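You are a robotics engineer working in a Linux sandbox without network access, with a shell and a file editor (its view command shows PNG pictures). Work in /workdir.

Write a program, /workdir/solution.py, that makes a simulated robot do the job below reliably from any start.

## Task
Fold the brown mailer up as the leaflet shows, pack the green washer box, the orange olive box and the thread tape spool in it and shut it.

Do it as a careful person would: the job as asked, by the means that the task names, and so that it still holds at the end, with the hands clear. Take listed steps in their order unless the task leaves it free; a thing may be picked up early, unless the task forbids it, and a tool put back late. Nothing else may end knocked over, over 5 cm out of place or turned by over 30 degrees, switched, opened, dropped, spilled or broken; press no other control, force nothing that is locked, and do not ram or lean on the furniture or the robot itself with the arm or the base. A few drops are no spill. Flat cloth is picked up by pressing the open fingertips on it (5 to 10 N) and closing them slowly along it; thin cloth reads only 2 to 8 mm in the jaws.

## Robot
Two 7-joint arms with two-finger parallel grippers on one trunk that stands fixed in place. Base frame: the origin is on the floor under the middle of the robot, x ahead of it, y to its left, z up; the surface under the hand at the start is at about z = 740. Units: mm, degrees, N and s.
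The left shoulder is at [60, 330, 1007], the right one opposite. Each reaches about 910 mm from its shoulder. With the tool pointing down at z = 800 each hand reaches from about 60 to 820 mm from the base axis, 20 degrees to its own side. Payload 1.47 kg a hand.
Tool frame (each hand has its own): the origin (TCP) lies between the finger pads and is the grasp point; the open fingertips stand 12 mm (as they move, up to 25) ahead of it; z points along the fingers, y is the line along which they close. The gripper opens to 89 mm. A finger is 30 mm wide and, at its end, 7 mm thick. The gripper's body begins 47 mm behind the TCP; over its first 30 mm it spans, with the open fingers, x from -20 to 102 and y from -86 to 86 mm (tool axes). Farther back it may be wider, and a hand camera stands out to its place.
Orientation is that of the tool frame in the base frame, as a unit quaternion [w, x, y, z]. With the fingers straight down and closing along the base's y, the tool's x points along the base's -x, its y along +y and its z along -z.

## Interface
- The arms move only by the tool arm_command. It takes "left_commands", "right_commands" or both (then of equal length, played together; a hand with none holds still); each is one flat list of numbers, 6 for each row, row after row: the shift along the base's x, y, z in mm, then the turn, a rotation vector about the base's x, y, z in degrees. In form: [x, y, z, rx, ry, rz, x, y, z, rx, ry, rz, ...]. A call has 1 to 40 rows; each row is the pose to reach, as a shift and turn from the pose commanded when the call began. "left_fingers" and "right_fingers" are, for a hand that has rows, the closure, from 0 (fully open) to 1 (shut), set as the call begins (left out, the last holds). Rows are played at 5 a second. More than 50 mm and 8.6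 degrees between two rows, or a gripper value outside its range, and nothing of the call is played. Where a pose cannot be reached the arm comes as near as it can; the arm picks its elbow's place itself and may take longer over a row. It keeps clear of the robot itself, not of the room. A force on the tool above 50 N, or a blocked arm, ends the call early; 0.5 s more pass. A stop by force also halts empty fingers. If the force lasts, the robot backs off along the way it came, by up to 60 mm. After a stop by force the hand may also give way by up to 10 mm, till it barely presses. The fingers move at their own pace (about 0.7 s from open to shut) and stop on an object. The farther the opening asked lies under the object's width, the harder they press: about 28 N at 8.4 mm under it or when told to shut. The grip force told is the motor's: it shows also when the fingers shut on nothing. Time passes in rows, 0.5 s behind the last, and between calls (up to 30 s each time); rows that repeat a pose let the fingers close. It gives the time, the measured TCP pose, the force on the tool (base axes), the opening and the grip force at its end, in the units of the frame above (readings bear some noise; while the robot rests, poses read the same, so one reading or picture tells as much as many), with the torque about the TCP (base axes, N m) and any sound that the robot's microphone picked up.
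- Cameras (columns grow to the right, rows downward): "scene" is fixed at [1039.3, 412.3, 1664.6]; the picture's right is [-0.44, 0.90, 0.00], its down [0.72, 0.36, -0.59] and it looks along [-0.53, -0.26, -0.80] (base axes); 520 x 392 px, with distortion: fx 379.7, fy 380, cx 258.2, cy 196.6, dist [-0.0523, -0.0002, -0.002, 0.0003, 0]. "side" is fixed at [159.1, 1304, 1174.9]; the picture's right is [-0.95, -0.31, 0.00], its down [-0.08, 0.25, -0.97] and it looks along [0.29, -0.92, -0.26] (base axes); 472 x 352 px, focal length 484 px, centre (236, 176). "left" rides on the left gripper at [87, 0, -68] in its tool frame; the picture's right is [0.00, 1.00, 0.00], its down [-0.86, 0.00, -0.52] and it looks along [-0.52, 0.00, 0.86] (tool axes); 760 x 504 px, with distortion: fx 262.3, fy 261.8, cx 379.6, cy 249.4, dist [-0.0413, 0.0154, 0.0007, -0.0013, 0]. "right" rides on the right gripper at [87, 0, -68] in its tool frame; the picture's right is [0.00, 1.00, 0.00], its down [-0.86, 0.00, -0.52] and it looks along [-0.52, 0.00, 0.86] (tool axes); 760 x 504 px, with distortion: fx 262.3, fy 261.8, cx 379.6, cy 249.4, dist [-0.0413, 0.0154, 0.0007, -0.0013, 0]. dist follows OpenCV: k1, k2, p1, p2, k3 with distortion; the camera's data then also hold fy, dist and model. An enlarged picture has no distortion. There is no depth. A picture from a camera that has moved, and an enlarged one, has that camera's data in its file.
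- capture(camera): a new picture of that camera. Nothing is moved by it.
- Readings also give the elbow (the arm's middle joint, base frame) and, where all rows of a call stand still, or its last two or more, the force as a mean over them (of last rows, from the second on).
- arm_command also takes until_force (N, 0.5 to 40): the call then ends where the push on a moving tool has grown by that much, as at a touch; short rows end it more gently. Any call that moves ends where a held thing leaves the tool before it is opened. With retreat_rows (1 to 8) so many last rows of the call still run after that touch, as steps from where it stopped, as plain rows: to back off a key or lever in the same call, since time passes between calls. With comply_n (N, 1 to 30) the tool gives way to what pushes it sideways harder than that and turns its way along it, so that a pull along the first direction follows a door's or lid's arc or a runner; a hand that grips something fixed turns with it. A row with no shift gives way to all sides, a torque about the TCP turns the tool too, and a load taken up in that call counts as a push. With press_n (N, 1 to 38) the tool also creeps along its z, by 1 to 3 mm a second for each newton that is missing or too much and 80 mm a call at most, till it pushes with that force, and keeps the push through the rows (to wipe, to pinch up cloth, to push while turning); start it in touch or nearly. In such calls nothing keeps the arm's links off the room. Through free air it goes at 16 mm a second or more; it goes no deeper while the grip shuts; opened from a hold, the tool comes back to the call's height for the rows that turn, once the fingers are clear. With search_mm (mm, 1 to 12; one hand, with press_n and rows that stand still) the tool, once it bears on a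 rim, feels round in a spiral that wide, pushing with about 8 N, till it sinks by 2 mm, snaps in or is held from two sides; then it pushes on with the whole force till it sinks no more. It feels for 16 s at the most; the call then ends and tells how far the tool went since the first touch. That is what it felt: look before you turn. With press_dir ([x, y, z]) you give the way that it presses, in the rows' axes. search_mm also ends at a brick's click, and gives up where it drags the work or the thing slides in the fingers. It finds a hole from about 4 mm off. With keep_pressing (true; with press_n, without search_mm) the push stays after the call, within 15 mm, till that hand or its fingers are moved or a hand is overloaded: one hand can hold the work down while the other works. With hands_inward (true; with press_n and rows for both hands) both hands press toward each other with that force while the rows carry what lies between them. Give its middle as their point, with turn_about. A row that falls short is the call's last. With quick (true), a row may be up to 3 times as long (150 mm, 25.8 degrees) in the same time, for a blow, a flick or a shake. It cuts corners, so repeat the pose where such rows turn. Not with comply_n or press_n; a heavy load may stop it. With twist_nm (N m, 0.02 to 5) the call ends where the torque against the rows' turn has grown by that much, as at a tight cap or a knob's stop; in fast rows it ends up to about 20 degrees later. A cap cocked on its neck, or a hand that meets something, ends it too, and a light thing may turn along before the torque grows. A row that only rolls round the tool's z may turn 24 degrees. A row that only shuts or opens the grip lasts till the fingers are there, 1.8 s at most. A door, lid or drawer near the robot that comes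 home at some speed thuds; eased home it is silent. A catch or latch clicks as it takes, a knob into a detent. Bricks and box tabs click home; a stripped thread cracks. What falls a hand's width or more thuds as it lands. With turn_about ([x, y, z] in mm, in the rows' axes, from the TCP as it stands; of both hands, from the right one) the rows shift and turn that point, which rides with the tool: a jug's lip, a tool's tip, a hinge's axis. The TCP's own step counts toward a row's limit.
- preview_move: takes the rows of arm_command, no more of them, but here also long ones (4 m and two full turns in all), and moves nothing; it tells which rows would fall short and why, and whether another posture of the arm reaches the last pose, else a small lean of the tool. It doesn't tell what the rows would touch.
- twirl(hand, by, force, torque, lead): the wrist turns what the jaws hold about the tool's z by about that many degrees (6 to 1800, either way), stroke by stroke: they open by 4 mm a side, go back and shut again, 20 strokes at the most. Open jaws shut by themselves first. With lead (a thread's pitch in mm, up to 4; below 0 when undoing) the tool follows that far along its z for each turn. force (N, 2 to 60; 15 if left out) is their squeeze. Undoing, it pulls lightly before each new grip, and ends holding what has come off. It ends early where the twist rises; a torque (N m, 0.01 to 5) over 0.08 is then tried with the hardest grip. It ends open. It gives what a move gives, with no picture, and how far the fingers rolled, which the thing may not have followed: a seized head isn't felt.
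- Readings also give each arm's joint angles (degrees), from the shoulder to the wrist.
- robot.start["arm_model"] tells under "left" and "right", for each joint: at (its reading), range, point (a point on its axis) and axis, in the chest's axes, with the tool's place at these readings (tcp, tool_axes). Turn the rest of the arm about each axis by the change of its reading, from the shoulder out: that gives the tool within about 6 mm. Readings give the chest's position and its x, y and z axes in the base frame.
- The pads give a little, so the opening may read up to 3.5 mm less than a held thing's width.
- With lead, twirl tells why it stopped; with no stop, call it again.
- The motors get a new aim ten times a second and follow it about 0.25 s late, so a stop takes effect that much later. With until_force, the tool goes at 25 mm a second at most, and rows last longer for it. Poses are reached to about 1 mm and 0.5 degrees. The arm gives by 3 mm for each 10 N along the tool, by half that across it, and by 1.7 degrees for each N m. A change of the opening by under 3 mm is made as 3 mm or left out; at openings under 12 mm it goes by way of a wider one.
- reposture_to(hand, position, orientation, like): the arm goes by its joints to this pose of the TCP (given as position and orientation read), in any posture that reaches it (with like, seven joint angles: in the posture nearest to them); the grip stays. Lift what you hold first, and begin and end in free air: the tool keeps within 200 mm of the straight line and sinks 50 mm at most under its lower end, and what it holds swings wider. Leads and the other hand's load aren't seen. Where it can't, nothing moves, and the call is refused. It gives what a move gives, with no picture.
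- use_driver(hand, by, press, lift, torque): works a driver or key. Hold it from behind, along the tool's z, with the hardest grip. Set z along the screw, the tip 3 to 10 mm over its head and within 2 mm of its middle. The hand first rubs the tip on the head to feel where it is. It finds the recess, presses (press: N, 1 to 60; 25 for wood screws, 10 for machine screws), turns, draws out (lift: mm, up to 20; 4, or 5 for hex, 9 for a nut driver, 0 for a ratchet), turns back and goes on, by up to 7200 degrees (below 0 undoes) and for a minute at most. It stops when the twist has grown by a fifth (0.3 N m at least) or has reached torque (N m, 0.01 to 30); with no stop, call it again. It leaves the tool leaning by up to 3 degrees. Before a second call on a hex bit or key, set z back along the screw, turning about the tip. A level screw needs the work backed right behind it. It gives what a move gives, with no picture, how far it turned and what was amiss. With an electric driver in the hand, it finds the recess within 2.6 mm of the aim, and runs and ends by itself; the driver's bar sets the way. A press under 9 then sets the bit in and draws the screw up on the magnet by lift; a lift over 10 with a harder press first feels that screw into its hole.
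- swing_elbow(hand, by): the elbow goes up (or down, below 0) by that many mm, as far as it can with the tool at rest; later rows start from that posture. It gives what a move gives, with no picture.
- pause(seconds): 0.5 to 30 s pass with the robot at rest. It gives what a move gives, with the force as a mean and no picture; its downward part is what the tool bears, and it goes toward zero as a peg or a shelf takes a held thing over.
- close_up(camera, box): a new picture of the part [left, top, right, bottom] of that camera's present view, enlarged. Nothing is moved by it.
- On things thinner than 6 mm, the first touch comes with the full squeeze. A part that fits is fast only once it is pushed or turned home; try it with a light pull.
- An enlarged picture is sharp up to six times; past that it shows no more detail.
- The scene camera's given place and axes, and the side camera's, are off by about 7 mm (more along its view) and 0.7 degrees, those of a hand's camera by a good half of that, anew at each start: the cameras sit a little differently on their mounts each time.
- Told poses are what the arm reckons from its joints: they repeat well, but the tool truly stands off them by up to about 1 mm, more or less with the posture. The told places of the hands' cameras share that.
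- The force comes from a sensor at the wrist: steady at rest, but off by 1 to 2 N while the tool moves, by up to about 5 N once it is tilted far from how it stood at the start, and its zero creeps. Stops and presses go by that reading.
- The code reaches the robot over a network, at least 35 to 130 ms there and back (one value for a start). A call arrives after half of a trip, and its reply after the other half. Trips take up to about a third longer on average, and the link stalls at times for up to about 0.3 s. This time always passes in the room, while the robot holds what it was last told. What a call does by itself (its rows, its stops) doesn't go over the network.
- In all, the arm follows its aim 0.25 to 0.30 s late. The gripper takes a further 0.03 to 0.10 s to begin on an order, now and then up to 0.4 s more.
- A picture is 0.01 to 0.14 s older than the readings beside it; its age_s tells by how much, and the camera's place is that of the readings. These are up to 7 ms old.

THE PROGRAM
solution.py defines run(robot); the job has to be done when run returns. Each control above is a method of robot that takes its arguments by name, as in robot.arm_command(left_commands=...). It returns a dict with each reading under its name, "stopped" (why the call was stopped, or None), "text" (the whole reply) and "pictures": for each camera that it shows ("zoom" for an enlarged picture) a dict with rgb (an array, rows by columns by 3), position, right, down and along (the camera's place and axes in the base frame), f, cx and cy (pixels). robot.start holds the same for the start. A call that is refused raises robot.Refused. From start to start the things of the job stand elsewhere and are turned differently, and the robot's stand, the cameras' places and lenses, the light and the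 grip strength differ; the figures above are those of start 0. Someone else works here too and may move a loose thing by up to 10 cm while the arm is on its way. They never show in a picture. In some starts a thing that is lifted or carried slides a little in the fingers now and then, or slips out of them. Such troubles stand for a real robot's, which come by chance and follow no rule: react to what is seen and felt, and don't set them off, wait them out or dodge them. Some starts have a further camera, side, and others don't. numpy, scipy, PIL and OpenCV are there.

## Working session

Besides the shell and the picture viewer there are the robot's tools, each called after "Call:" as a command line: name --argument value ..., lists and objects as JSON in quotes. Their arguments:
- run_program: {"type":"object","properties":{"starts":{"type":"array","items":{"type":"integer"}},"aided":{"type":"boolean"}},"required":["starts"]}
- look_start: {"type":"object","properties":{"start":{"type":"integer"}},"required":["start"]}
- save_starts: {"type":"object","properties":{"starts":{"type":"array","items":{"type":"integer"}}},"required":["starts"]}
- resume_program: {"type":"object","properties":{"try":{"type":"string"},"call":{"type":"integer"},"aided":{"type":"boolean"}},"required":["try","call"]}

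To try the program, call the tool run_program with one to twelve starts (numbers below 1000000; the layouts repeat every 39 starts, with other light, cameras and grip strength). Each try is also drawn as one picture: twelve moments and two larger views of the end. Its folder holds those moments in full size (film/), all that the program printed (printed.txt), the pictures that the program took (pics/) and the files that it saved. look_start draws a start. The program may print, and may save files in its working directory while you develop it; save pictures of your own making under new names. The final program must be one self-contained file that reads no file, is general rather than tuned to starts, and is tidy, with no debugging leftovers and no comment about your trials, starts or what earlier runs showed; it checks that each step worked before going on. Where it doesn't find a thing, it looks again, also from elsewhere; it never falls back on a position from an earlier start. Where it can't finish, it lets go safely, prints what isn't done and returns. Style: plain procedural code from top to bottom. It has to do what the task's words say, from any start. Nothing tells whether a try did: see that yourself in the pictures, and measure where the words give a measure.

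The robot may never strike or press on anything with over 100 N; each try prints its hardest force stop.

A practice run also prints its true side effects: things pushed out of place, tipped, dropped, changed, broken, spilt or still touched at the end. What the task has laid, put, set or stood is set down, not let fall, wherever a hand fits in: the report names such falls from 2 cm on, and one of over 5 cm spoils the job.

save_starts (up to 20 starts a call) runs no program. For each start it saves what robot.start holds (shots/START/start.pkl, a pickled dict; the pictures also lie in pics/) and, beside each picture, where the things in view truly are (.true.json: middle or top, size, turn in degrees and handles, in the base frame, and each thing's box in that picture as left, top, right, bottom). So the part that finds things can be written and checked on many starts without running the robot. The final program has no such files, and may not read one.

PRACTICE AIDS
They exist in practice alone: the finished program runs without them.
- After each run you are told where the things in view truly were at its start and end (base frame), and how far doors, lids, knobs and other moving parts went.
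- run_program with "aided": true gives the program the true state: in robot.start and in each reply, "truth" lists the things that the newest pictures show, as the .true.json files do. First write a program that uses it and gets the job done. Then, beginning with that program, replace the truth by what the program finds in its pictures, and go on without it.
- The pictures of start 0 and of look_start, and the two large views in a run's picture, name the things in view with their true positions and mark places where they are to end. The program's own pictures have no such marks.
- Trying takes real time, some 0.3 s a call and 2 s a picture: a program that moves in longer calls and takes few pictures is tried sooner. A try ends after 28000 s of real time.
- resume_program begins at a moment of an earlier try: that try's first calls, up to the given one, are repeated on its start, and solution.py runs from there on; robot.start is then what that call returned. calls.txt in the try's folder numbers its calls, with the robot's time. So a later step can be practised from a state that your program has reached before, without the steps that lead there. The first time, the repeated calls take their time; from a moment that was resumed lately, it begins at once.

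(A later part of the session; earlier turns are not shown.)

```bash
cd /workdir && cat core.py && cat dbg.py && cat e9.py
```

```text
import cv2
import numpy as np
from scipy.optimize import least_squares
from scipy.spatial.transform import Rotation

HANDS = ('left', 'right')
SIGN = {'left': -1, 'right': 1}
OTHER = {'left': 'right', 'right': 'left'}
X, Y, Z = np.eye(3)
TABLE = 740.0
CARD = 3.0

# The flat blank, about the middle of its base, x to its right and y toward the lid.
# A crease: the panel it hangs on, its outward direction and its distance from the middle.
CREASES = {'front wall': ('base', -Y, 56.5), 'back wall': ('base', Y, 56.5),
           'lid': ('back wall', Y, 125.6), 'tuck flap': ('lid', Y, 235.0)}
OUTLINES = {'base': [(-93.3, -56.5), (93.3, -56.5), (93.3, 56.5), (-93.3, 56.5)],
            'front wall': [(-90, -125.3), (90, -125.3), (90, -56.5), (-90, -56.5)],
            'back wall': [(-90, 56.5), (90, 56.5), (90, 125.6), (-90, 125.6)],
            'lid': [(-82, 125.6), (82, 125.6), (82, 235), (-82, 235)],
            'tuck flap': [(-76, 235), (76, 235), (76, 286), (65, 297), (-65, 297), (-76, 286)]}
EAR = [(90, 59.6), (137.5, 59.6), (141.5, 63.5), (141.5, 108.4), (117.3, 121.9), (90, 123.6)]
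WING = [(82, 128), (100.8, 133.6), (117, 145.4), (130.8, 160.6), (141, 175), (141, 207.4), (82, 228.4)]
for side, sign in SIGN.items():
    for part, parent, at, outline in (
            ('front ear', 'front wall', 90.0, [(x, -y) for x, y in EAR]),
            ('back ear', 'back wall', 90.0, EAR),
            ('outer wall', 'base', 93.3, [(93.3, -58), (162.4, -58), (162.4, 58), (93.3, 58)]),
            ('wall top', f'{side} outer wall', 162.4, [(162.4, -56), (169.1, -54), (169.1, 54), (162.4, 56)]),
            ('inner wall', f'{side} wall top', 169.1, [(169.1, -54), (235.5, -51), (235.5, 51), (169.1, 54)]),
            ('lid wing', 'lid', 82.0, WING)):
        CREASES[f'{side} {part}'] = parent, sign * X, at
        OUTLINES[f'{side} {part}'] = [(sign * x, y) for x, y in outline]

# The blank is dragged about this point; the fingertips slip on it, so they go farther than it is to go.
PIVOT = np.array([0, 55.0, 0])
SLIP = 1.6

# The things to pack, by length and width. The hand fits only into the middle of the mailer,
# so each is set down there (x, y) and pushed on to its last x; at the back the hand leans away from the lid.
THINGS = {'green washer box': (62, 40), 'orange olive box': (56, 42), 'thread tape spool': (52, 52)}
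PLACES = {'green washer box': (-10, 24, -43), 'orange olive box': (0, -23, -46), 'thread tape spool': (21, -12, 21)}
LEANS = {'green washer box': 8, 'orange olive box': 0, 'thread tape spool': 0}
THING_HEIGHT = 16.0

SHOULDERS = {hand: np.array([60, -330 * sign, 1007.0]) for hand, sign in SIGN.items()}
LINKS = np.array([[0, 0, 0], [0, 0, 0], [0, 0, 293], [52.5, 0, 0], [-77.5, 0, 342.5], [0, 0, 0], [-76, 0, 97], [0, 0, 150]])
LIMITS = np.array([[-175, 175], [-116, 118], [-175, 175], [-3, 181], [-175, 175], [-95, 178], [-175, 175]])

CELL = 3.0
GRID = np.dstack(np.meshgrid(np.arange(150, 1000, CELL), np.arange(-750, 750, CELL), indexing='ij'))
RING = np.uint8(np.abs(np.hypot(*np.mgrid[-7:8, -7:8]) * CELL - 19) < 1.6)

state = {}
things = {}
aim = {}
fold = {}


class Failed(Exception):
    pass


# ---------------------------------------------------------------- geometry

def sin(a):
    return np.sin(np.radians(a))


def cos(a):
    return np.cos(np.radians(a))


def wrap(angle):
    return (angle + 180) % 360 - 180


def heading(v):
    return np.degrees(np.arctan2(v[1], v[0]))


def unit(v):
    return np.asarray(v, float) / np.linalg.norm(v)


def rot(v):
    return cv2.Rodrigues(np.radians(np.asarray(v, float)))[0]


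def rotvec(R):
    return Rotation.from_matrix(R).as_rotvec(degrees=True)


def pose(p, R=np.eye(3)):
    T = np.eye(4)
    T[:3, :3], T[:3, 3] = R, p
    return T


def lying(x, y, yaw, z=TABLE + CARD / 2):
    return pose([x, y, z], rot(Z * yaw))


def place_of(T):
    return np.array([T[0, 3], T[1, 3], heading(T[:3, 0])])


def apply(T, points):
    return np.asarray(points, float) @ T[:3, :3].T + T[:3, 3]


def turn_about(point, v):
    R = rot(v)
    return pose(point - R @ point, R)


def apart(A, B):
    """The distance and the angle between two poses."""
    return np.array([np.linalg.norm(B[:3, 3] - A[:3, 3]), np.linalg.norm(rotvec(B[:3, :3] @ A[:3, :3].T))])


def between(A, B, t):
    return pose(A[:3, 3] + (B[:3, 3] - A[:3, 3]) * t, rot(rotvec(B[:3, :3] @ A[:3, :3].T) * t) @ A[:3, :3])


def panel(name, angles={}, mailer=None):
    """Takes flat-blank coordinates of a panel to the base frame."""
    if name == 'base':
        return state['mailer'] if mailer is None else mailer
    parent, out, at = CREASES[name]
    return panel(parent, angles, mailer) @ turn_about(out * at, np.cross(out, Z) * angles.get(name, fold[name]))


def tool(point, z, x, ahead=0.0):
    """The tool pose that points along z, its camera toward x, with the point that far ahead of the TCP."""
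    z = unit(z)
    x = unit(x - z * (x @ z))
    return pose(np.asarray(point, float) - ahead * z, np.column_stack([x, np.cross(z, x), z]))


def on(name, point, z, x, angles={}, ahead=0.0):
    """A tool pose given in a panel's flat coordinates."""
    return panel(name, angles) @ tool(point, z, x, ahead)


def twist(hand, T):
    """How far a hand that points down has its camera turned from straight away from its shoulder."""
    return SIGN[hand] * wrap(heading(T[:3, 0]) - heading(T[:3, 3] - SHOULDERS[hand]))


def tips(opening):
    """How far the fingertips stand ahead of the TCP."""
    return 12 + 55 * (np.sqrt(1 - (opening / 110 - 0.15) ** 2) - 0.752)


def joints_for(hand, T, elbow=0.0, seeds=None):
    """Joint angles that reach a pose, and their margin to the limits."""
    best = None
    for seed in seeds or [[35, 15, elbow, 100, 0, 65, roll] for roll in (0, 120, -120)]:
        q = np.array(seed, float)
        for _ in range(60):
            p, R, axes, points = SHOULDERS[hand], np.eye(3), [], []
            for i in range(7):
                p, axis = p + R @ LINKS[i], Y if i % 2 else Z * SIGN[hand]
                axes.append(R @ axis)
                points.append(p)
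                R = R @ rot(axis * q[i])
            p = p + R @ LINKS[7]
            error = np.r_[(T[:3, 3] - p) / 300, np.radians(rotvec(T[:3, :3] @ (R * [-1, -1, 1]).T))]
            if np.linalg.norm(error) < 1e-4:
                break
            J = np.hstack([np.cross(axes, p - np.array(points)) / 300, axes]).T
            J[:, 2] = 0
            step = np.degrees(J.T @ np.linalg.solve(J @ J.T + 1e-3 * np.eye(6), error))
            q += step * min(1, 25 / np.abs(step).max())
        q[[0, 4, 6]] = wrap(q[[0, 4, 6]])
        margin = min((q - LIMITS[:, 0]).min(), (LIMITS[:, 1] - q).min()) - 1000 * np.linalg.norm(error)
        if best is None or margin > best[1]:
            best = q, margin
        if margin > 10:
            break
    return best


# ---------------------------------------------------------------- moving

def where(hand):
    w, x, y, z = state['reply'][hand + '_orientation']
    return pose(state['reply'][hand + '_position'], Rotation.from_quat([x, y, z, w]).as_matrix())


def opening(hand):
    return state['reply'][hand + '_opening']


def force(hand):
    reply = state['reply']
    return np.array(reply.get(hand + '_mean force', reply[hand + '_wrist_force']))


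def move(paths, mm=40.0, deg=8.0, jaws={}, rest=0, holding=False, **options):
    """Plays the hands' paths together, that fast a row; jaws are openings. Returns why it stopped, if it did."""
    paths = {h: [aim[h]] + (list(p) if isinstance(p, list) else [p]) for h, p in paths.items()}
    rows = {h: [] for h in paths}
    for i in range(1, max(map(len, paths.values()))):
        legs = {h: (p[min(i, len(p)) - 1], p[min(i, len(p) - 1)]) for h, p in paths.items()}
        count = int(np.ceil(max(max(*apart(A, B) / [mm, deg], 1) for A, B in legs.values()) - 1e-6))
        for h, (A, B) in legs.items():
            rows[h] += [between(A, B, (k + 1) / count) for k in range(count)]
    rows = {h: r + r[-1:] * rest for h, r in rows.items()}
    while any(rows.values()):
        count = min([40] + [k for h, r in rows.items() for k, T in enumerate(r) if apart(aim[h], T)[1] > 165])
        call = {h + '_fingers': float(np.clip(1 - w / 88.8, 0, 1)) for h, w in jaws.items()}
        for h, r in rows.items():
            call[h + '_commands'] = [round(float(v), 3) for T in r[:count]
                                     for v in (*(T[:3, 3] - aim[h][:3, 3]), *rotvec(T[:3, :3] @ aim[h][:3, :3].T))]
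        reply = state['reply'] = state['robot'].arm_command(**call, **options)
        why = reply['stopped'] or ('out of reach' if 'out of reach' in reply['text'] else None)
        note(reply)
        for h, r in rows.items():
            aim[h] = where(h) if why or 'press_n' in options else r[:count][-1]
        if why and 'left the tool' in why and not holding:
            done = max(0, int(why.split('row ')[1].split()[0]) - 2)
            return move({h: r[done:] for h, r in rows.items()}, **options)
        if why:
            return why
        rows, jaws = {h: r[count:] for h, r in rows.items()}, {}
    return None


def go(paths, **options):
    """A move that has to arrive."""
    why = move(paths, **options)
    if why:
        raise Failed(f'a move was cut short: {why}')


def set_jaws(hand, width):
    go({hand: aim[hand]}, jaws={hand: width}, rest=3)


def shifted(T, x=0.0, y=0.0, z=0.0):
    """A pose, shifted along the mailer's axes."""
    return pose(state['mailer'][:3, :3] @ [x, y, z]) @ T


def swing_to(hand, T, width=None, elbow=0.0):
    """Goes by the joints to a pose in free air, in a posture that leaves room for what follows."""
    q = np.clip(joints_for(hand, T, elbow)[0], LIMITS[:, 0], LIMITS[:, 1])
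    x, y, z, w = Rotation.from_matrix(T[:3, :3]).as_quat().tolist()
    state['reply'] = state['robot'].reposture_to(hand=hand, position=T[:3, 3].tolist(), orientation=[w, x, y, z], like=q.tolist())
    note(state['reply'])
    if state['reply']['stopped']:
        aim[hand] = where(hand)
        raise Failed(f"a swing was cut short: {state['reply']['stopped']}")
    aim[hand] = T
    if width is not None:
        set_jaws(hand, width)


def swing_both(poses, width):
    for hand in sorted(HANDS, key=lambda h: -apart(poses[h], aim[OTHER[h]])[0]):
        swing_to(hand, poses[hand])
    go(poses, jaws={h: width for h in HANDS}, rest=3)


def begin(robot):
    state.update(robot=robot, reply=robot.start, casts={}, mounts={h: np.zeros(6) for h in HANDS})
    aim.update({h: where(h) for h in HANDS})
    fold.update({name: 0.0 for name in CREASES})

# ================= debugging helpers (not for the final program)
import pickle
from PIL import Image
SHEET=[]
np.set_printoptions(suppress=True,linewidth=200)
def note(r):
    extra=[l for l in r['text'].split('\n') if not l.startswith(('time','left_','right_','chest','stops so far')) and 'joints allow' not in l and 'changed by as much' not in l and l.strip()]
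    if extra: print('   !!',[e[:150] for e in extra])
def show(tag,hands=HANDS,q=False):
    r=state['reply'];Mi=np.linalg.inv(state['mailer']);s=f"{tag} t={r['time']}"
    for h in ([hands] if isinstance(hands,str) else hands):
        T=where(h);tip=apply(Mi@T,[0,0,tips(opening(h))])
        s+=f" | {h[0]} tip {np.round(tip,1)} err {np.round(Mi[:3,:3]@(T[:3,3]-aim[h][:3,3]),1)} {np.linalg.norm(rotvec(T[:3,:3]@aim[h][:3,:3].T)):.1f}d F {np.round(Mi[:3,:3]@force(h),1)} op {opening(h)}"
        if q: s+=f" q {np.round(r[h+'_joint angles']).astype(int)}"
    print(s)
def dproject(c,P):
    P=np.asarray(P,float)-c['position'];d=P@c['along'];x=P@c['right']/d;y=P@c['down']/d
    return np.stack([c['cx']+c['f']*x,c['cy']+c.get('fy',c['f'])*y],-1)
def shortname(n): return ''.join(w[0].upper() if w in('left','right') else w[:2] for w in n.split())
def truths(rs,take=False):
    T={}
    for r in rs:
        for t in r.get('truth',[]): T[t['name']]=t
    A={n[13:]:t['now'] for n,t in T.items() if 'now' in t}
    m=T.get('brown mailer')
    print('   ANG',' '.join(f"{shortname(n)}={a:.0f}" for n,a in sorted(A.items()) if abs(a)>=1.5),(m['centre'],m['yaw'],m['tilt']) if m else None)
    if take:
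        fold.update(A)
        if m: state['mailer']=truepose(T)
    state['T']=T
    return A
def truepose(T):
    from scipy.optimize import least_squares
    m=T['brown mailer']
    def res(p):
        M=frame(*p);e=list(np.array(m['centre'][:2])-p[:2])+[(p[2]-m['yaw'])*2]
        for n,t in T.items():
            if 'pivot' in t and CREASES[n[13:]][0]=='base':
                _,o,d=CREASES[n[13:]];e+=list(apply(M,o*d)[:2]-t['pivot'][:2])
        return e
    return frame(*least_squares(res,[*m['centre'][:2],m['yaw']]).x)
def add(im,tag):
    im=cv2.resize(np.ascontiguousarray(im),(440,330),interpolation=cv2.INTER_AREA);cv2.putText(im,tag,(4,16),0,.55,(255,255,0),1);SHEET.append(im)
    L=SHEET;c=min(4,len(L));L=L+[L[0]*0]*(-len(L)%c)
    Image.fromarray(np.vstack([np.hstack(L[i:i+c]) for i in range(0,len(L),c)])).save('sheet.png')
def snap(tag='',at=(0,0,50),size=200,cams=('scene',),take=False):
    rs=[]
    for cam in cams:
        if cam not in state['cams']: continue
        if cam in HANDS:
            r=state['robot'].capture(camera=cam);rs.append(r);add(r['pictures'][cam]['rgb'],tag);continue
        c=state['cams'][cam];P=apply(state['mailer'],at);u,v=dproject(c,P);w=size*c['f']/((P-c['position'])@c['along'])
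        H,W=c['rgb'].shape[:2]
        r=state['robot'].close_up(camera=cam,box=[float(max(0,u-w)),float(max(0,v-w*.75)),float(min(W,u+w)),float(min(H,v+w*.75))]);rs.append(r)
        add(r['pictures']['zoom']['rgb'],tag)
    print(tag,end='');return truths(rs,take)
LAST={}
def seen(r):
    if state.get('lastt')!=state['reply']['time']: LAST.clear()
    state['lastt']=state['reply']['time']
    for t in r.get('truth',[]): LAST[t['name']]=t
    state.setdefault('shots',[]).append((state['reply']['time'],r['pictures'],r.get('truth'),dict(fold),place_of(state['mailer']) if 'mailer' in state else None,{h:np.array(m) for h,m in state['mounts'].items()},dict(state['casts'])))
    return r
def w180(a,p=360): return (a+p/2)%p-p/2
def check(tag,match=None,free=()):
    out=f"@ {tag} t={state['reply']['time']}"
    if match is not None: out+=f' match {match:.2f}'
    if tag in('survey','mailer','meant'):
        p=place_of(state['mailer']);out+=f' {np.round(p,1)}'
        if tag!='meant' and 'brown mailer' in LAST:
            e=p-place_of(truepose(LAST));e[2]=w180(e[2]);out+=f' ERR {np.round(e,1)}'
        out+=''.join(f" {shortname(n)}={fold[n]:.0f}"+(f"/{LAST['brown mailer '+n]['now']:.0f}" if 'brown mailer '+n in LAST else '') for n in free)
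        if tag=='mailer' and 'brown mailer' in LAST and state.get('override',True):
            ea=[abs(fold[n]-LAST['brown mailer '+n]['now']) for n in free if 'brown mailer '+n in LAST]
            if match<=.55 or np.abs(e).max()>4 or max(ea+[0])>6:
                out+=' OVERRIDE';match=1;state['mailer']=lying(*place_of(truepose(LAST)))
                fold.update({n:LAST['brown mailer '+n]['now'] for n in free if 'brown mailer '+n in LAST})
    if tag=='survey': out+=f" edge {state['edge']} mounts {[np.round(m,1).tolist() for m in state['mounts'].values()]}"
    for n in THINGS:
        if tag in(n,'survey'):
            p=things[n];out+=f" | {n[0]} {None if p is None else np.round(p).astype(int)}"
            out+=f" s{state.get('best',0):.2f}"*(tag==n)
            if p is None and n in LAST: out+=f" TRUE {LAST[n]['centre']}"
            if p is not None and n in LAST: out+=f" ERR {np.round(p[:2]-LAST[n]['centre'][:2],1)} {w180(p[2]-LAST[n]['yaw'],180)*(n[0]!='t'):.0f}"
    print(out);return match
def frame(x,y,yaw): return pose([x,y,741.3],rot([0,0,yaw]))
def setup(robot,start,xyyaw):
    begin(robot);state['cams']=pickle.load(open(f'/workdir/shots/{start}/start.pkl','rb'))['pictures'];state['mailer']=frame(*xyyaw)
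def run(robot):
    import traceback
    try: exp(robot)
    except (Failed,robot.Refused) as e:
        print('FAILED',e);show('end',q=True);snap('failed',cams=('side','scene'))
    except Exception: print(traceback.format_exc())
    pickle.dump(state.get('shots'),open('shots.pkl','wb'))
    print('\n'*3000)
def exp(robot):
    begin(robot);state['cams']=robot.start['pictures']
    survey()
    lay_blank()
    fold_tray()
    for name in THINGS: pack(name)
    close_mailer()
    print('DONE')
```

```bash
cd /workdir && cat fold.py
```

```text
# ---------------------------------------------------------------- front and back wall

def grip_card(hand, what, thickness=CARD):
    set_jaws(hand, 0)
    show(what, hand)
    if not thickness - 2 < opening(hand) < thickness + 4:
        raise Failed(f'the {what} is not in the jaws')


def let_go(hand, width=45):
    set_jaws(hand, width)
    go({hand: shifted(aim[hand], z=75)})


def slide_mailer(hand, spot):
    """Slides the mailer over the table with the hand that holds it."""
    go({hand: spot @ np.linalg.inv(state['mailer']) @ aim[hand]}, mm=8, deg=2, rest=1)
    state['mailer'] = spot


def bear_down(hand, newtons):
    """Lowers the fingertips onto the card and leaves them pressing straight down."""
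    go({hand: aim[hand]}, rest=2)
    idle = force(hand)
    if not move({hand: shifted(aim[hand], z=-20)}, mm=2, until_force=3):
        raise Failed('the hand found nothing to press on')
    outward = unit((aim[hand][:3, 3] - SHOULDERS[hand]) * [1, 1, 0])
    error = -newtons * Z
    for _ in range(4):
        go({hand: pose(error * [0.25, 0.25, 0.42] + 0.12 * error[2] * outward) @ aim[hand]}, mm=4, rest=2)
        error = force(hand) - idle - newtons * Z
        if np.linalg.norm(error[:2]) < 2 and abs(error[2]) < 0.2 * newtons:
            break


def front_grip(x, camera, angle=90.0, out=0.0):
    return on('front wall', [x, -116.5, 0], Y, camera * X, {'front wall': angle}, out)


def raise_front():
    """While the left hand holds the back wall down, the right one lifts the rest like a book's cover, then lays the base back."""
    def book(angle):
        return state['mailer'] @ turn_about([0, 56.5, 0], -X * angle)

    def ramp(angle, depth):
        along = np.array([0, cos(max(60, angle)), -sin(max(60, angle))])
        edge = apply(np.linalg.inv(state['mailer']) @ book(angle), [35, -125.3, -CARD / 2])
        return on('base', edge + np.cross(X, along) * 30, along, -X, ahead=tips(60) - depth)

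    def gripped(angle, front):
        return book(angle) @ np.linalg.inv(state['mailer']) @ front_grip(35, -1, front)

    hold = on('base', [-30, 95, 12], [0, -sin(20), -cos(20)], Y, ahead=tips(60))
    swing_to('left', shifted(hold, z=45), 60)
    go({'left': hold})
    bear_down('left', 22)
    swing_to('right', shifted(ramp(0, 15), y=-15, z=80), 60)
    find_mailer(look('right'))
    go({'right': [shifted(ramp(0, 15), y=-12), ramp(0, 15)]}, mm=15)
    for a, b in ((0, 10), (10, 30), (30, 60)):
        go({'right': [ramp(t, 15 + t / 5) for t in np.linspace(a, b, 6)]}, mm=12, rest=1)
    go({'right': gripped(66, 0)}, jaws={'right': 0}, mm=4, rest=3)
    show('gripped')
    if opening('right') < 1:
        raise Failed('the front wall is not in the jaws')
    go({'right': [gripped(a, 0) for a in np.linspace(66, 90, 5)]}, mm=15)
    go({'right': [gripped(a, 90 - a) for a in np.linspace(90, 50, 6)]}, mm=15)
    go({'left': shifted(aim['left'], z=15)})
    go({'left': [shifted(aim['left'], z=40), shifted(aim['left'], x=-230, z=120)]})
    go({'right': [gripped(a, 90 - a) for a in np.linspace(50, 0, 8)]}, mm=12)
    show('down', 'right')
    fold.update({'front wall': 90, 'back wall': 38})


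def crease_walls():
    """Folds both walls well past upright, so that they spring back to nearly that; the back one is turned by a wing."""
    def wing(wall, lid, out=0.0, raised=0.0):
        hinge = state['mailer'] @ turn_about([0, -56.5, 0], X * raised) @ np.linalg.inv(state['mailer'])
        return hinge @ on('lid', [-126, 192, 0], [cos(25), -sin(25), 0], -Y, {'back wall': wall, 'lid': lid}, out)

    slide_mailer('right', work_spot(-20, 8))
    go({'right': [front_grip(35, -1, a) for a in np.linspace(90, 138, 6)]}, mm=12, rest=1)
    go({'right': [front_grip(35, -1, a) for a in np.linspace(138, 50, 10)]}, mm=12)
    fold['front wall'] = 50
    look_at_mailer('left', 'back wall')
    now = fold['back wall']
    swing_to('left', wing(now, 0, 70), 45)
    go({'left': wing(now, 0)}, mm=15)
    grip_card('left', 'wing')
    for a, b in ((now, 90), (90, 120), (120, 148)):
        go({'left': [wing(t, np.interp(t, [100, 148], [0, -20]), 0, np.interp(t, [now, now + 25], [0, 2]))
                     for t in np.linspace(a, b, 6)]}, mm=12, rest=2)
    show('page')
    snap('page')
    go({'left': [wing(t, -6, 0, 1) for t in np.linspace(135, 76, 8)]}, mm=12)
    set_jaws('left', 45)
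    go({'left': wing(76, -6, 80), 'right': [front_grip(35, -1, a) for a in np.linspace(50, 77, 4)]}, mm=20)
    slide_mailer('right', work_spot())
    let_go('right')
    fold.update({'front wall': 72, 'back wall': 62, 'lid': -6})


# ---------------------------------------------------------------- ears

def hold_front(hand):
    s = SIGN[hand]
    look_at_mailer(OTHER[hand], 'front wall', 'back wall', 'lid')
    angle = min(90, fold['front wall'] + 15)
    swing_to(hand, front_grip(s * 42, s, angle, 75), 60)
    go({hand: front_grip(s * 42, s, angle)}, mm=15)
    grip_card(hand, 'front wall')
    go({hand: front_grip(s * 42, s)}, mm=10)
    fold['front wall'] = 90


def peg(hand, wall, angle, radius):
    """The pose in which the shut fingers bear an ear to that angle."""
    s, (_, up, at) = SIGN[hand], CREASES[wall + ' wall']
    slope, height, camera, swings = (34, 30, -Y, [-10, -5, 15, 35]) if wall == 'back' else (60, 26, s * X, [-10, 0, 10, 20])
    swing = np.interp(angle, [-25, 0, 60, 160], swings)
    T = tool(np.zeros(3), -cos(slope) * (s * cos(swing) * X - sin(swing) * up) - sin(slope) * Z, camera)
    lean = np.interp(angle, [-34, 0], [58, 72]) if wall == 'back' else 90
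    W = panel(wall + ' wall', {wall + ' wall': lean}, np.eye(4))
    face = W[:3, :3] @ [s * sin(angle), 0, -cos(angle)]
    point = apply(W, np.array([s * (90 + radius * cos(angle)), 0, radius * sin(angle)]) + up * (at + height))
    T[:3, 3] = point + face * (5.5 + np.abs(face @ T[:3, :2]) @ [11, 2]) - T[:3, 2] * (tips(0) - 4)
    T[2, 3] += max(0, 21 - apply(T, [0, 0, tips(0)])[2])
    return state['mailer'] @ T


def fold_ears(hand):
    s = SIGN[hand]
    for wall, top in (('back', 160), ('front', 155)):
        start, last = peg(hand, wall, -34, 41), peg(hand, wall, 70, 36)
        swing_to(hand, shifted(start, x=s * 55, z=70), 0)
        go({hand: [shifted(start, x=s * 45, z=10), start]}, mm=20)
        go({hand: [peg(hand, wall, a, np.interp(a, [30, 90], [40, 34])) for a in np.linspace(-12, top, 15)]}, mm=10, rest=2)
        show('ear', hand)
        go({hand: [peg(hand, wall, a, 34) for a in np.linspace(top, 85, 6)]
            + [last, shifted(last, x=s * 50, z=20), shifted(last, x=s * 70, z=90)]}, mm=15)
        fold[f'{hand} {wall} ear'] = 76


def pinch_ears(hand):
    """Takes both ears of a side together and pushes them down, which stands both walls upright."""
    def pads(y, z, tilt, out=0.0):
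        return on('base', [SIGN[hand] * 90.5, y, z], [0, sin(tilt), -cos(tilt)], -Y, ahead=tips(0) + out)

    swing_to(hand, pads(14, 29, 30, 90), 40)
    go({hand: pads(14, 29, 30)}, mm=15)
    grip_card(hand, 'ears')
    for y, z, tilt in ((6, 13, 15), (-1, 2, 0), (-4, -4, 0), (-6, -9, 0)):
        go({hand: pads(y, z, tilt)}, mm=3, deg=4, rest=2)
        show('pushed', hand)
        if force(hand)[2] > 33:
            break
    for _ in range(2):
        go({hand: where(hand)}, mm=5, rest=2)
    show('settled', hand)
    fold.update({'back wall': 90, f'{hand} back ear': 90, f'{hand} front ear': 90})


def open_lid_wide():
    def push(angle):
        P = panel('lid', {'lid': angle}, np.eye(4))
        return on('base', apply(P, [-40, 208, 5]), [0.25, 0.62, -0.74], -X, ahead=tips(0) - 3.5)

    swing_to('left', push(20), 0)
    go({'left': [push(a) for a in (0, -25, -47, -25, 0)]}, mm=12)
    fold['lid'] = -12


# ---------------------------------------------------------------- side walls

def roll_side(hand):
    """The other hand lifts the mailer to let the open jaws under a side; they roll it up over the ears and squeeze it home."""
    s, holder = SIGN[hand], OTHER[hand]

    def jaws(x, z, slope, width=60):
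        inward = np.array([-s * sin(slope), 0, cos(slope)])
        along = np.array([-s * cos(slope), 0, -sin(slope)]) * cos(6) + Y * sin(6)
        return on('base', np.array([s * x, -27, z]) + inward * width / 2, along, Y, ahead=tips(width))

    level = aim[holder]
    swing_to(hand, jaws(310, 90, 40), 60)
    go({holder: shifted(level, z=112), hand: jaws(310, 30, 40)}, mm=15)
    go({hand: [jaws(290, 14, 40), jaws(262, 14, 40)]}, mm=15)
    snap('under')
    go({holder: [shifted(level, z=80), level], hand: [aim[hand], jaws(236, 15, 40)]}, mm=12)
    for path in ([(200, 41, 40), (165, 57, 40), (136, 58, 40), (96.5, 52, 40)], [(96, 48, 55), (96, 45, 68), (96, 42, 90)]):
        go({hand: [jaws(*p) for p in path]}, mm=8, deg=4, rest=2)
    show('plough')
    for width, z in ((46, 32), (36, 8)):
        go({hand: jaws(96, z, 90, width)}, jaws={hand: width}, mm=6, rest=1)
    go({hand: jaws(94.8, 7, 90, 9.7)}, jaws={hand: 0}, rest=5)
    show('squeezed')
    set_jaws(hand, 24)
    show('heard ' + str(state['reply'].get('heard')), ())
    grip_card(hand, 'side wall', 9)
    fold.update({f'{hand} {part}': 90 for part in ('outer wall', 'wall top', 'inner wall', 'front ear', 'back ear')})


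def seat_walls():
    """Presses both side walls down, so that their tabs sit fully in the slots."""
    def spot(hand, x, height):
        return on('base', [SIGN[hand] * x, -12, 71 + height], -Z, SIGN[hand] * X, ahead=tips(30))

    swing_both({h: spot(h, 150, 70) for h in HANDS}, 30)
    go({h: [spot(h, 90, 25), spot(h, 90, 4)] for h in HANDS}, mm=20)
    go({h: aim[h] for h in HANDS}, rest=12, press_n=22)
    show('seated')
    go({h: [spot(h, 90, 30), spot(h, 200, 90)] for h in HANDS})


def fold_tray():
    raise_front()
    snap('raised')
    crease_walls()
    snap('walls')
    hold_front('right')
    fold_ears('left')
    let_go('right')
    go({'right': shifted(aim['right'], x=150, z=30)})
    hold_front('left')
    fold_ears('right')
    snap('ears')
    pinch_ears('right')
    let_go('left')
    open_lid_wide()
    snap('pinched')
    roll_side('left')
    snap('left')
    set_jaws('right', 30)
    go({'right': shifted(aim['right'], z=110)})
    roll_side('right')
    go({h: aim[h] for h in HANDS}, jaws={h: 30 for h in HANDS}, rest=3)
    go({h: [shifted(aim[h], z=90), shifted(aim[h], SIGN[h] * 120, -30, 170)] for h in HANDS})
    snap('right')
    look_at_mailer('right', 'lid')
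    seat_walls()
    snap('tray')


# ---------------------------------------------------------------- packing

def in_tray(x, y, height, lean, width):
    return on('base', [x, y, CARD / 2 + 4.5 + 12 * sin(lean) + height], [0, sin(lean), -cos(lean)], -Y, ahead=tips(width))


def carry(hand, place, turned):
    """Takes the hand on its level to a place and to that twist; returns why it stopped, if it did."""
    start, path = aim[hand], []
    for share in np.linspace(0, 1, 9)[1:]:
        T = pose(share * (place - start[:3, 3]) * [1, 1, 0]) @ start
        turn = SIGN[hand] * (np.interp(share, [0, 1], [twist(hand, start), turned]) - twist(hand, T))
        path.append(turn_about(T[:3, 3], Z * turn) @ T)
    return move({hand: path}, mm=35, holding=True)


def find_in_tray(hand, name):
    """Looks into the mailer; returns the thing's place in it, or None."""
    go({hand: in_tray(0, 5, 105, 4, 80)}, jaws={hand: 80}, mm=25, rest=2)
    place = find_thing(name, look(hand), TABLE + CARD)
    things[name] = place
    check(name)
    if place is not None:
        place = place_of(np.linalg.inv(state['mailer']) @ lying(*place))
    return place if place is not None and abs(place[0]) < 70 and abs(place[1]) < 45 else None


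def nudge(hand, name):
    """Pushes a thing from where it was set down to its place, with the shut fingers."""
    x, y, end = PLACES[name]

    def behind(middle, gap, height=1.0):
        return in_tray(middle + THINGS[name][0] / 2 + 7.5 + gap, y, height, LEANS[name], 0)

    go({hand: behind(x, 7, 30)}, jaws={hand: 0}, mm=25, rest=3)
    if not move({hand: behind(x, 7)}, mm=5, until_force=6):
        move({hand: behind(end, 0)}, mm=4, until_force=6, rest=1)
    show('nudged', hand)
    go({hand: shifted(aim[hand], x=6)})


def put_in(hand, name):
    """Carries a thing round the mailer's side, sets it down inside and pushes it to its place; returns whether it is in."""
    x, y, end = PLACES[name]

    def held(x, y, height):
        return in_tray(x, y, height, LEANS[name], THINGS[name][0])

    level = held(x, y, 95)[2, 3]
    if (move({hand: shifted(aim[hand], z=level - aim[hand][2, 3])}, mm=25, holding=True)
            or carry(hand, apply(state['mailer'], [SIGN[hand] * 280, -20, 0]), twist(hand, held(x, y, 0)))):
        return False
    look_at_mailer(OTHER[hand], 'lid')
    if move({hand: [held(SIGN[hand] * 150, -15, 95), held(x, y, 95)]}, mm=25, holding=True):
        return False
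    if set_down(hand, held(x, y, 0), 8):
        go({hand: shifted(aim[hand], z=30)}, mm=10)
        if end != x:
            nudge(hand, name)
    go({hand: shifted(aim[hand], z=level - aim[hand][2, 3])}, mm=25)
    return find_in_tray(hand, name) is not None


def pack(name):
    for attempt in range(5):
        look_for(name)
        watcher = OTHER[hand_for(name)]
        rise(watcher)
        swing_to(watcher, viewpoint(watcher), 80)
        hand = pick_up(name, packing=True)
        if hand and put_in(hand, name):
            snap(name[:6], size=130)
            return
    raise Failed(f'the {name} could not be packed')


# ---------------------------------------------------------------- wings, tuck flap and lid

def wall_grip(hand, out=0.0):
    return on('base', [SIGN[hand] * 90, -15, 28], [0, sin(22), -cos(22)], -Y, ahead=tips(9) + out)


def hold_wall(hand):
    swing_to(hand, shifted(wall_grip(hand, 110), x=SIGN[hand] * 90), 34)
    go({hand: [wall_grip(hand, 80), wall_grip(hand, 50), wall_grip(hand)]}, mm=20)
    grip_card(hand, 'side wall', 9)


def let_go_wall(hand):
    set_jaws(hand, 30)
    go({hand: [wall_grip(hand, 70), shifted(wall_grip(hand, 110), x=SIGN[hand] * 90)]}, mm=25)


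def crease_tuck(hand):
    """Folds the tuck flap only so far that it still springs against the front wall, which keeps the lid shut."""
    s = SIGN[hand]

    def grip(angle, out=0.0):
        return on('tuck flap', [s * 60, 270, 0], [-s * cos(20), -sin(20), 0], -Y, {'tuck flap': angle}, out)

    swing_to(hand, grip(0, 70), 60)
    go({hand: grip(0)}, mm=15)
    grip_card(hand, 'tuck flap')
    go({hand: [grip(a) for a in np.linspace(0, 112, 12)]}, mm=15, rest=2)
    go({hand: [grip(a) for a in np.linspace(112, 62, 6)]}, mm=15)
    set_jaws(hand, 45)
    go({hand: grip(62, 90)})
    fold['tuck flap'] = 60


def crease_wing(hand):
    """Sweeps a wing round onto the lid with the open jaws and squeezes it nearly flat, so that it springs back to square."""
    s = SIGN[hand]

    def jaws(x, z, swing, width):
        normal = np.array([s * sin(swing), 0, cos(swing)])
        along = np.array([-s * cos(swing), 0, sin(swing)]) * cos(25) - Y * sin(25)
        return on('lid', np.array([s * x, 175, z]) - normal * width / 2, along, -Y, ahead=tips(width))

    swing_to(hand, jaws(220, -50, 25, 62), 62)
    go({hand: jaws(134, -20, 25, 62)}, mm=25)
    for path in ([(131, 15, 25), (119, 35, 22)], [(97, 44, 12), (72, 43, 0), (44, 36, 0)]):
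        go({hand: [jaws(*p, 62) for p in path]}, mm=10, rest=1)
    for width in (38, 14):
        go({hand: jaws(42, width - 1.5, 0, width)}, jaws={hand: width}, mm=4, rest=2)
    show('hem', hand)
    go({hand: jaws(58, 30, 0, 36)}, jaws={hand: 36}, mm=6, rest=1)
    go({hand: [jaws(x, z, 0, 36) for x, z in ((75, 34), (100, 32), (220, 20))]}, mm=15)
    fold[f'{hand} lid wing'] = 91


def hold_rim(hand):
    s = SIGN[hand]
    rim = on('base', [s * 102, -8, 68.3], [-s * sin(18), 0, -cos(18)], s * X, ahead=tips(50))
    swing_to(hand, shifted(rim, x=s * 100, z=70), 50)
    go({hand: [shifted(rim, x=s * 10, z=25), shifted(rim, z=6)]}, mm=20)
    bear_down(hand, 26)


def straddle(lid, tuck, width, pitch=None, reach=None):
    """Fingertips either side of the tuck flap's crease; pitch leaves the lid's finger free, reach the flap's."""
    L, F = (panel(name, {'lid': lid, 'tuck flap': tuck}, np.eye(4)) for name in ('lid', 'tuck flap'))
    front = apply(F, [42, 265, -2])
    if pitch is None:
        backs = apply(L, [[42, y, -2] for y in np.arange(160, 235, 0.25)])
        across = unit(backs[np.argmin(np.abs(np.linalg.norm(backs - front, axis=1) - width))] - front)
    else:
        across = np.array([0, cos(pitch), sin(pitch)])
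    if reach is not None:
        front = apply(L, [42, 235 - reach, -2]) - across * width
    return on('base', front + across * width / 2, np.cross(across, X), -X, ahead=tips(width) - 1.5)


def shut_lid(hand):
    """Brings the lid down with the tuck flap pinched in, lets the flap go behind the front wall and presses the lid home."""
    def part(path, **options):
        go({hand: path}, mm=8, deg=5, rest=1, **options)

    first = straddle(fold['lid'], 60, 66, -20)
    swing_to(hand, shifted(first, z=90), 66)
    part([shifted(first, z=40), first] + [straddle(a, 62 + a / 7, 66, -20) for a in (0, 14, 28)])
    part([straddle(30, 68, 40)], jaws={hand: 40})
    for path in ([(37, 85), (44, 102)], [(49, 113), (56, 114)], [(63, 111), (69, 106)]):
        part([straddle(*p, 40) for p in path], until_force=18)
    snap('tucked', size=150)
    part([straddle(70, 100, 62, 20, 38)], jaws={hand: 62})
    part([straddle(a, 90, 62, 20, 38) for a in (77, 84)], until_force=18)
    move({hand: straddle(92, 90, 62, 20, 38)}, mm=8, deg=5, rest=1, until_force=15)
    show('shut')
    part([shifted(aim[hand], y=-5, z=30)])
    fold.update({'lid': 90, 'tuck flap': 90})


def close_mailer():
    for hand in HANDS:
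        rise(hand)
    swing_to('right', viewpoint('right'), 80)
    look_at_mailer('left', 'lid')
    hold_wall('right')
    slide_mailer('right', work_spot(0, 7))
    crease_tuck('left')
    crease_wing('left')
    hold_wall('left')
    let_go_wall('right')
    slide_mailer('left', work_spot(-45, -9))
    crease_wing('right')
    let_go_wall('left')
    snap('wings', size=150)
    look_at_mailer('right', 'lid', 'tuck flap', 'left lid wing', 'right lid wing')
    hold_rim('left')
    go({'right': shifted(aim['right'], z=90)})
    shut_lid('right')
    go({'left': [shifted(aim['left'], z=30), shifted(aim['left'], x=-100, z=80)], 'right': shifted(aim['right'], z=80)})
    look_at_mailer('right', 'lid')
    snap('end', size=150)
```

```bash
cd /workdir && cat lay.py
```

```text
# ---------------------------------------------------------------- looking over the table

def overview_pose(hand, x):
    """The pose in which the hand's camera looks straight down from high up."""
    return tool([x, -SIGN[hand] * 180, 1030], [sin(31), 0, -cos(31)], X)


def overview():
    swing_both({h: overview_pose(h, state['edge'] + 130) for h in HANDS}, 80)
    return look(*HANDS)


def survey():
    """Finds the table's edge, the blank and the things, and with them how the cameras sit."""
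    pairs = [[view_of(h, state['reply']['pictures'][h]) for h in HANDS]]
    for hand in sorted(HANDS, key=lambda h: -apart(overview_pose(h, 500), aim[OTHER[h]])[0]):
        swing_to(hand, overview_pose(hand, 500), 80)
        pairs.append(look(*HANDS))
    place, match = fine_fit(pairs[-1], calibrate(pairs))
    state.update(mailer=lying(*place), edge=find_edge(pairs[-1]))
    views = pairs[0] + pairs[-1]
    map_table(views)
    for name in THINGS:
        things[name] = find_thing(name, views)
    check('survey', match)
    if match < 0.6 and not find_mailer(overview()):
        raise Failed('the flat mailer was not found')


def find_mailer(views, free=()):
    """Updates the mailer's place and the free creases' angles from these views; returns whether it was found."""
    known = np.r_[place_of(state['mailer']), [fold[name] for name in free]]
    values, match = fine_fit(views, rough_fit(views, [known], free), free)
    if match < 0.75:
        guesses = [known + np.r_[dx, dy, turn, np.zeros(len(free))]
                   for dx in (-70, 0, 70) for dy in (-70, 0, 70) for turn in (-30, 0, 30)]
        values, match = max((values, match), fine_fit(views, rough_fit(views, guesses, free), free), key=lambda t: t[1])
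    if match > 0.55:
        state['mailer'] = lying(*values[:3])
        fold.update(zip(free, values[3:]))
    match = check('mailer', match, free)
    return match > 0.55


def viewpoint(hand, y=-15.0):
    """A pose from which the hand's camera sees the whole mailer from the side."""
    s = SIGN[hand]
    return on('base', [s * 200, y, 240], [-s * sin(10), 0, -cos(10)], s * X)


def look_at_mailer(hand, *free):
    for y in (-15, -70, 30):
        if apart(aim[hand], viewpoint(hand, y)).max() > 12:
            swing_to(hand, viewpoint(hand, y), 80)
        if find_mailer(look(hand), free):
            return
    raise Failed('the mailer was not found')


# ---------------------------------------------------------------- handling the things

def grasp_pose(name, hand, packing):
    """The best pose to take a thing in, or None; for packing, it is by its ends and leans as in the mailer."""
    x, y, yaw = things[name]
    length, width = THINGS[name]
    outward = unit([x, y, 1007] - SHOULDERS[hand])
    if length == width:
        yaw = heading(outward)
    options = []
    for turn in (90, 270) if packing and length != width else (0, 90, 180, 270):
        camera = rot(Z * (yaw + turn))[:, 0]
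        for lean in [-LEANS[name]] if packing else np.sign(camera @ outward) * np.array([0, 15, 30]):
            T = tool([x, y, TABLE + 4.5 + 12 * sin(abs(lean))], sin(lean) * camera - cos(lean) * Z, camera, tips(width))
            if joints_for(hand, pose(25 * outward) @ T)[1] > 10 and abs(twist(hand, T)) < 150:
                options.append((6 * abs(lean) + abs(twist(hand, T) - 70 * packing) + 50 * (turn % 180 > 0 and length != width), T))
    return min(options, key=lambda option: option[0])[1] if options else None


def hand_for(name):
    return 'left' if things[name][1] > state['mailer'][1, 3] * 0.3 else 'right'


def rise(hand):
    """Lifts the hand to a height that clears the mailer, and returns that height."""
    safe = TABLE + (130 if fold['front wall'] < 10 else 270)
    if aim[hand][2, 3] < safe - 35:
        go({hand: shifted(aim[hand], z=safe - aim[hand][2, 3])}, mm=48)
    return safe


def look_for(name):
    """Makes sure that a thing's place is known, looking from several places if need be."""
    for x, y in ((130, 0), (190, 130), (40, 170), (210, -40)):
        if things[name] is None:
            for hand in HANDS:
                rise(hand)
            swing_both({h: pose(-SIGN[h] * y * Y) @ overview_pose(h, state['edge'] + x) for h in HANDS}, 80)
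            things[name] = find_thing(name, look(*HANDS))
            check(name)
    if things[name] is None:
        raise Failed(f'the {name} was not found')


def pick_up(name, packing):
    """Takes a thing off the table; returns the hand that holds it, or None."""
    look_for(name)
    hand = hand_for(name)
    for attempt in range(4):
        grasp = grasp_pose(name, hand, packing)
        if grasp is None:
            return None
        hover = shifted(grasp, z=110)
        near = apart(hover, aim[hand]).max()
        if attempt and near < 25:
            break
        if near > 45:
            swing_to(hand, shifted(hover, z=max(0, rise(hand) - hover[2, 3])))
        go({hand: hover}, mm=48, jaws={hand: 86}, rest=2)
        things[name] = find_thing(name, look(hand))
        check(name)
        if things[name] is None:
            return None
    else:
        return None
    across = THINGS[name][int(abs(rot(Z * things[name][2])[:, 1] @ grasp[:3, 1]) > 0.7)]
    go({hand: shifted(grasp, z=22)}, jaws={hand: across + 24})
    if not move({hand: grasp}, mm=5, until_force=8):
        set_jaws(hand, 0)
    show('grasped', hand)
    if abs(opening(hand) - across + 1) < 5 and not move({hand: shifted(aim[hand], z=35)}, mm=15, holding=True):
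        return hand
    set_jaws(hand, across + 24)
    go({hand: hover})
    return None


def set_down(hand, T, play):
    """Lowers what the hand holds till it stands, and opens the jaws by that play; returns whether it was still held."""
    held = not move({hand: shifted(T, z=24)}, mm=25, holding=True) and opening(hand) > 30
    if held:
        move({hand: shifted(T, z=-3)}, mm=3, until_force=3, holding=True)
        show('set down', hand)
        set_jaws(hand, opening(hand) + play)
    return held


def work_spot(y=0.0, turn=0.0):
    """Where the mailer is folded; the farther off that has to be, the more it is shifted and turned toward a hand."""
    x = max(state['edge'] + 56, 415)
    far = np.interp(x, [415, 490], [0, 1])
    return lying(x, y * far, turn * far - 90)


def stroke_to(target, share):
    """The blank's pose that share of the way to the target, as it turns about a point near its middle."""
    start = state['mailer'] @ pose(PIVOT)
    end = target @ pose(PIVOT)
    return pose(between(start, end, min(1, 2 * share))[:3, 3], between(start, end, share)[:3, :3]) @ pose(-PIVOT)


def room_around(target, but=None):
    """How far each place of the table is from where the blank and the hands will pass, and from the other things."""
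    bodies = [apply(stroke_to(target, t), np.c_[outline, np.zeros(len(outline))])
              for t in np.linspace(0, 1, 40) for outline in OUTLINES.values()]
    bodies += [apply(T, [(s * x, y, 0) for x, y in zone for s in (-1, 1)]) for T in (target, work_spot())
               for zone in ([(330, -70), (330, 0)], [(235, -60), (235, 180), (150, 250)])]
    bodies += [place + np.array([[45, 45, 0], [45, -45, 0], [-45, 45, 0], [-45, -45, 0]])
               for name, place in things.items() if but and name != but and place is not None]
    taken = covered(GRID.shape[:2], [(body[:, :2] - GRID[0, 0])[:, ::-1] / CELL for body in bodies])
    return cv2.distanceTransform(np.uint8(taken == 0), cv2.DIST_L2, 5) * CELL


def is_in_the_way(name, target):
    return at_place(room_around(target), things[name]) < 45 or grasp_pose(name, hand_for(name), True) is None


def put_aside(name, target):
    """Moves a thing to a bare place of the table that is out of the way and within easy reach."""
    hand = pick_up(name, packing=False)
    if hand:
        bare = cv2.morphologyEx(np.uint8(state['bare']), cv2.MORPH_CLOSE, np.ones((2, 2)))
        room = np.minimum(room_around(target, name) - 12, cv2.distanceTransform(bare, cv2.DIST_L2, 5) * CELL)
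        room[(np.abs(np.linalg.norm(GRID - SHOULDERS[hand][:2], axis=2) - 490) > 140) | (GRID[..., 1] * SIGN[hand] > 0)] = 0
        room[np.abs(GRID[..., 0] - state['edge'] - 230) > 170] = 0
        spot = GRID.reshape(-1, 2)[(20 * np.minimum(room, 52) - np.linalg.norm(GRID - things[name][:2], axis=2)).argmax()]
        above = pose([*(spot - things[name][:2]), 0]) @ aim[hand]
        if not move({hand: above}, mm=30, holding=True) and set_down(hand, shifted(above, z=-35), 20):
            things[name][:2] = spot
        go({hand: shifted(aim[hand], z=100)}, mm=48, rest=1)
        things[name] = find_thing(name, look(hand))
        check(name)


def clear_the_way(target):
    for name in sorted(THINGS, key=lambda n: 0 if things[n] is None else -abs(things[n][1])):
        for attempt in range(5):
            look_for(name)
            if not is_in_the_way(name, target):
                break
            put_aside(name, target)
        else:
            raise Failed(f'the {name} could not be put aside')


# ---------------------------------------------------------------- laying the blank at the table's edge

def slide_blank(target):
    """Drags the blank one stroke toward the target, under two fingertips."""
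    turn = np.clip(wrap(place_of(target)[2] - place_of(state['mailer'])[2]), -90 / SLIP, 90 / SLIP)
    start = apply(state['mailer'], PIVOT)
    shift = apply(target, PIVOT) - start
    shift *= min(1, 120 / np.linalg.norm(shift))

    def fingertip(hand, share, height=0.0):
        turned = rot(Z * SLIP * turn * (share - 0.5))
        middle = start + shift / 2 + (SLIP * shift + 3 * unit(shift)) * (share - 0.5)
        return tool(middle + turned @ [-35, -SIGN[hand] * 85, CARD / 2 + height], -Z, turned[:, 0], tips(0))

    while abs(turn) > 5 and min(joints_for(h, fingertip(h, share, 60))[1] for h in HANDS for share in (0, 1)) < 15:
        turn /= 2
    go({h: [fingertip(h, 0, 120), fingertip(h, 0, 30)] for h in HANDS}, mm=48, jaws={h: 0 for h in HANDS})
    go({h: fingertip(h, 0, 6) for h in HANDS}, mm=12, rest=1)
    go({h: aim[h] for h in HANDS}, rest=8, press_n=15)
    show('pressed')
    move({h: [fingertip(h, t) @ np.linalg.inv(fingertip(h, 0)) @ aim[h] for t in np.linspace(0, 1, 11)[1:]] for h in HANDS},
         mm=15, deg=5, press_n=15, rest=1)
    go({h: shifted(aim[h], z=20) for h in HANDS}, mm=10)
    go({h: shifted(aim[h], z=120) for h in HANDS}, mm=48)
    state['mailer'] = pose(shift) @ turn_about(start, Z * turn) @ state['mailer']
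    check('meant')


def lay_blank():
    """Brings the blank square to the robot, with its front wall over the table's edge."""
    target = lying(state['edge'] + 90, 15, -90)
    clear_the_way(target)
    for attempt in range(12):
        for hand in HANDS:
            rise(hand)
        if not find_mailer(overview()):
            raise Failed('the flat mailer was not found')
        x, y, yaw = place_of(np.linalg.inv(target) @ state['mailer'])
        if abs(x) < 25 and abs(y) < 8 and abs(yaw) < 4:
            return
        slide_blank(target)
    raise Failed("the mailer could not be laid at the table's edge")
```

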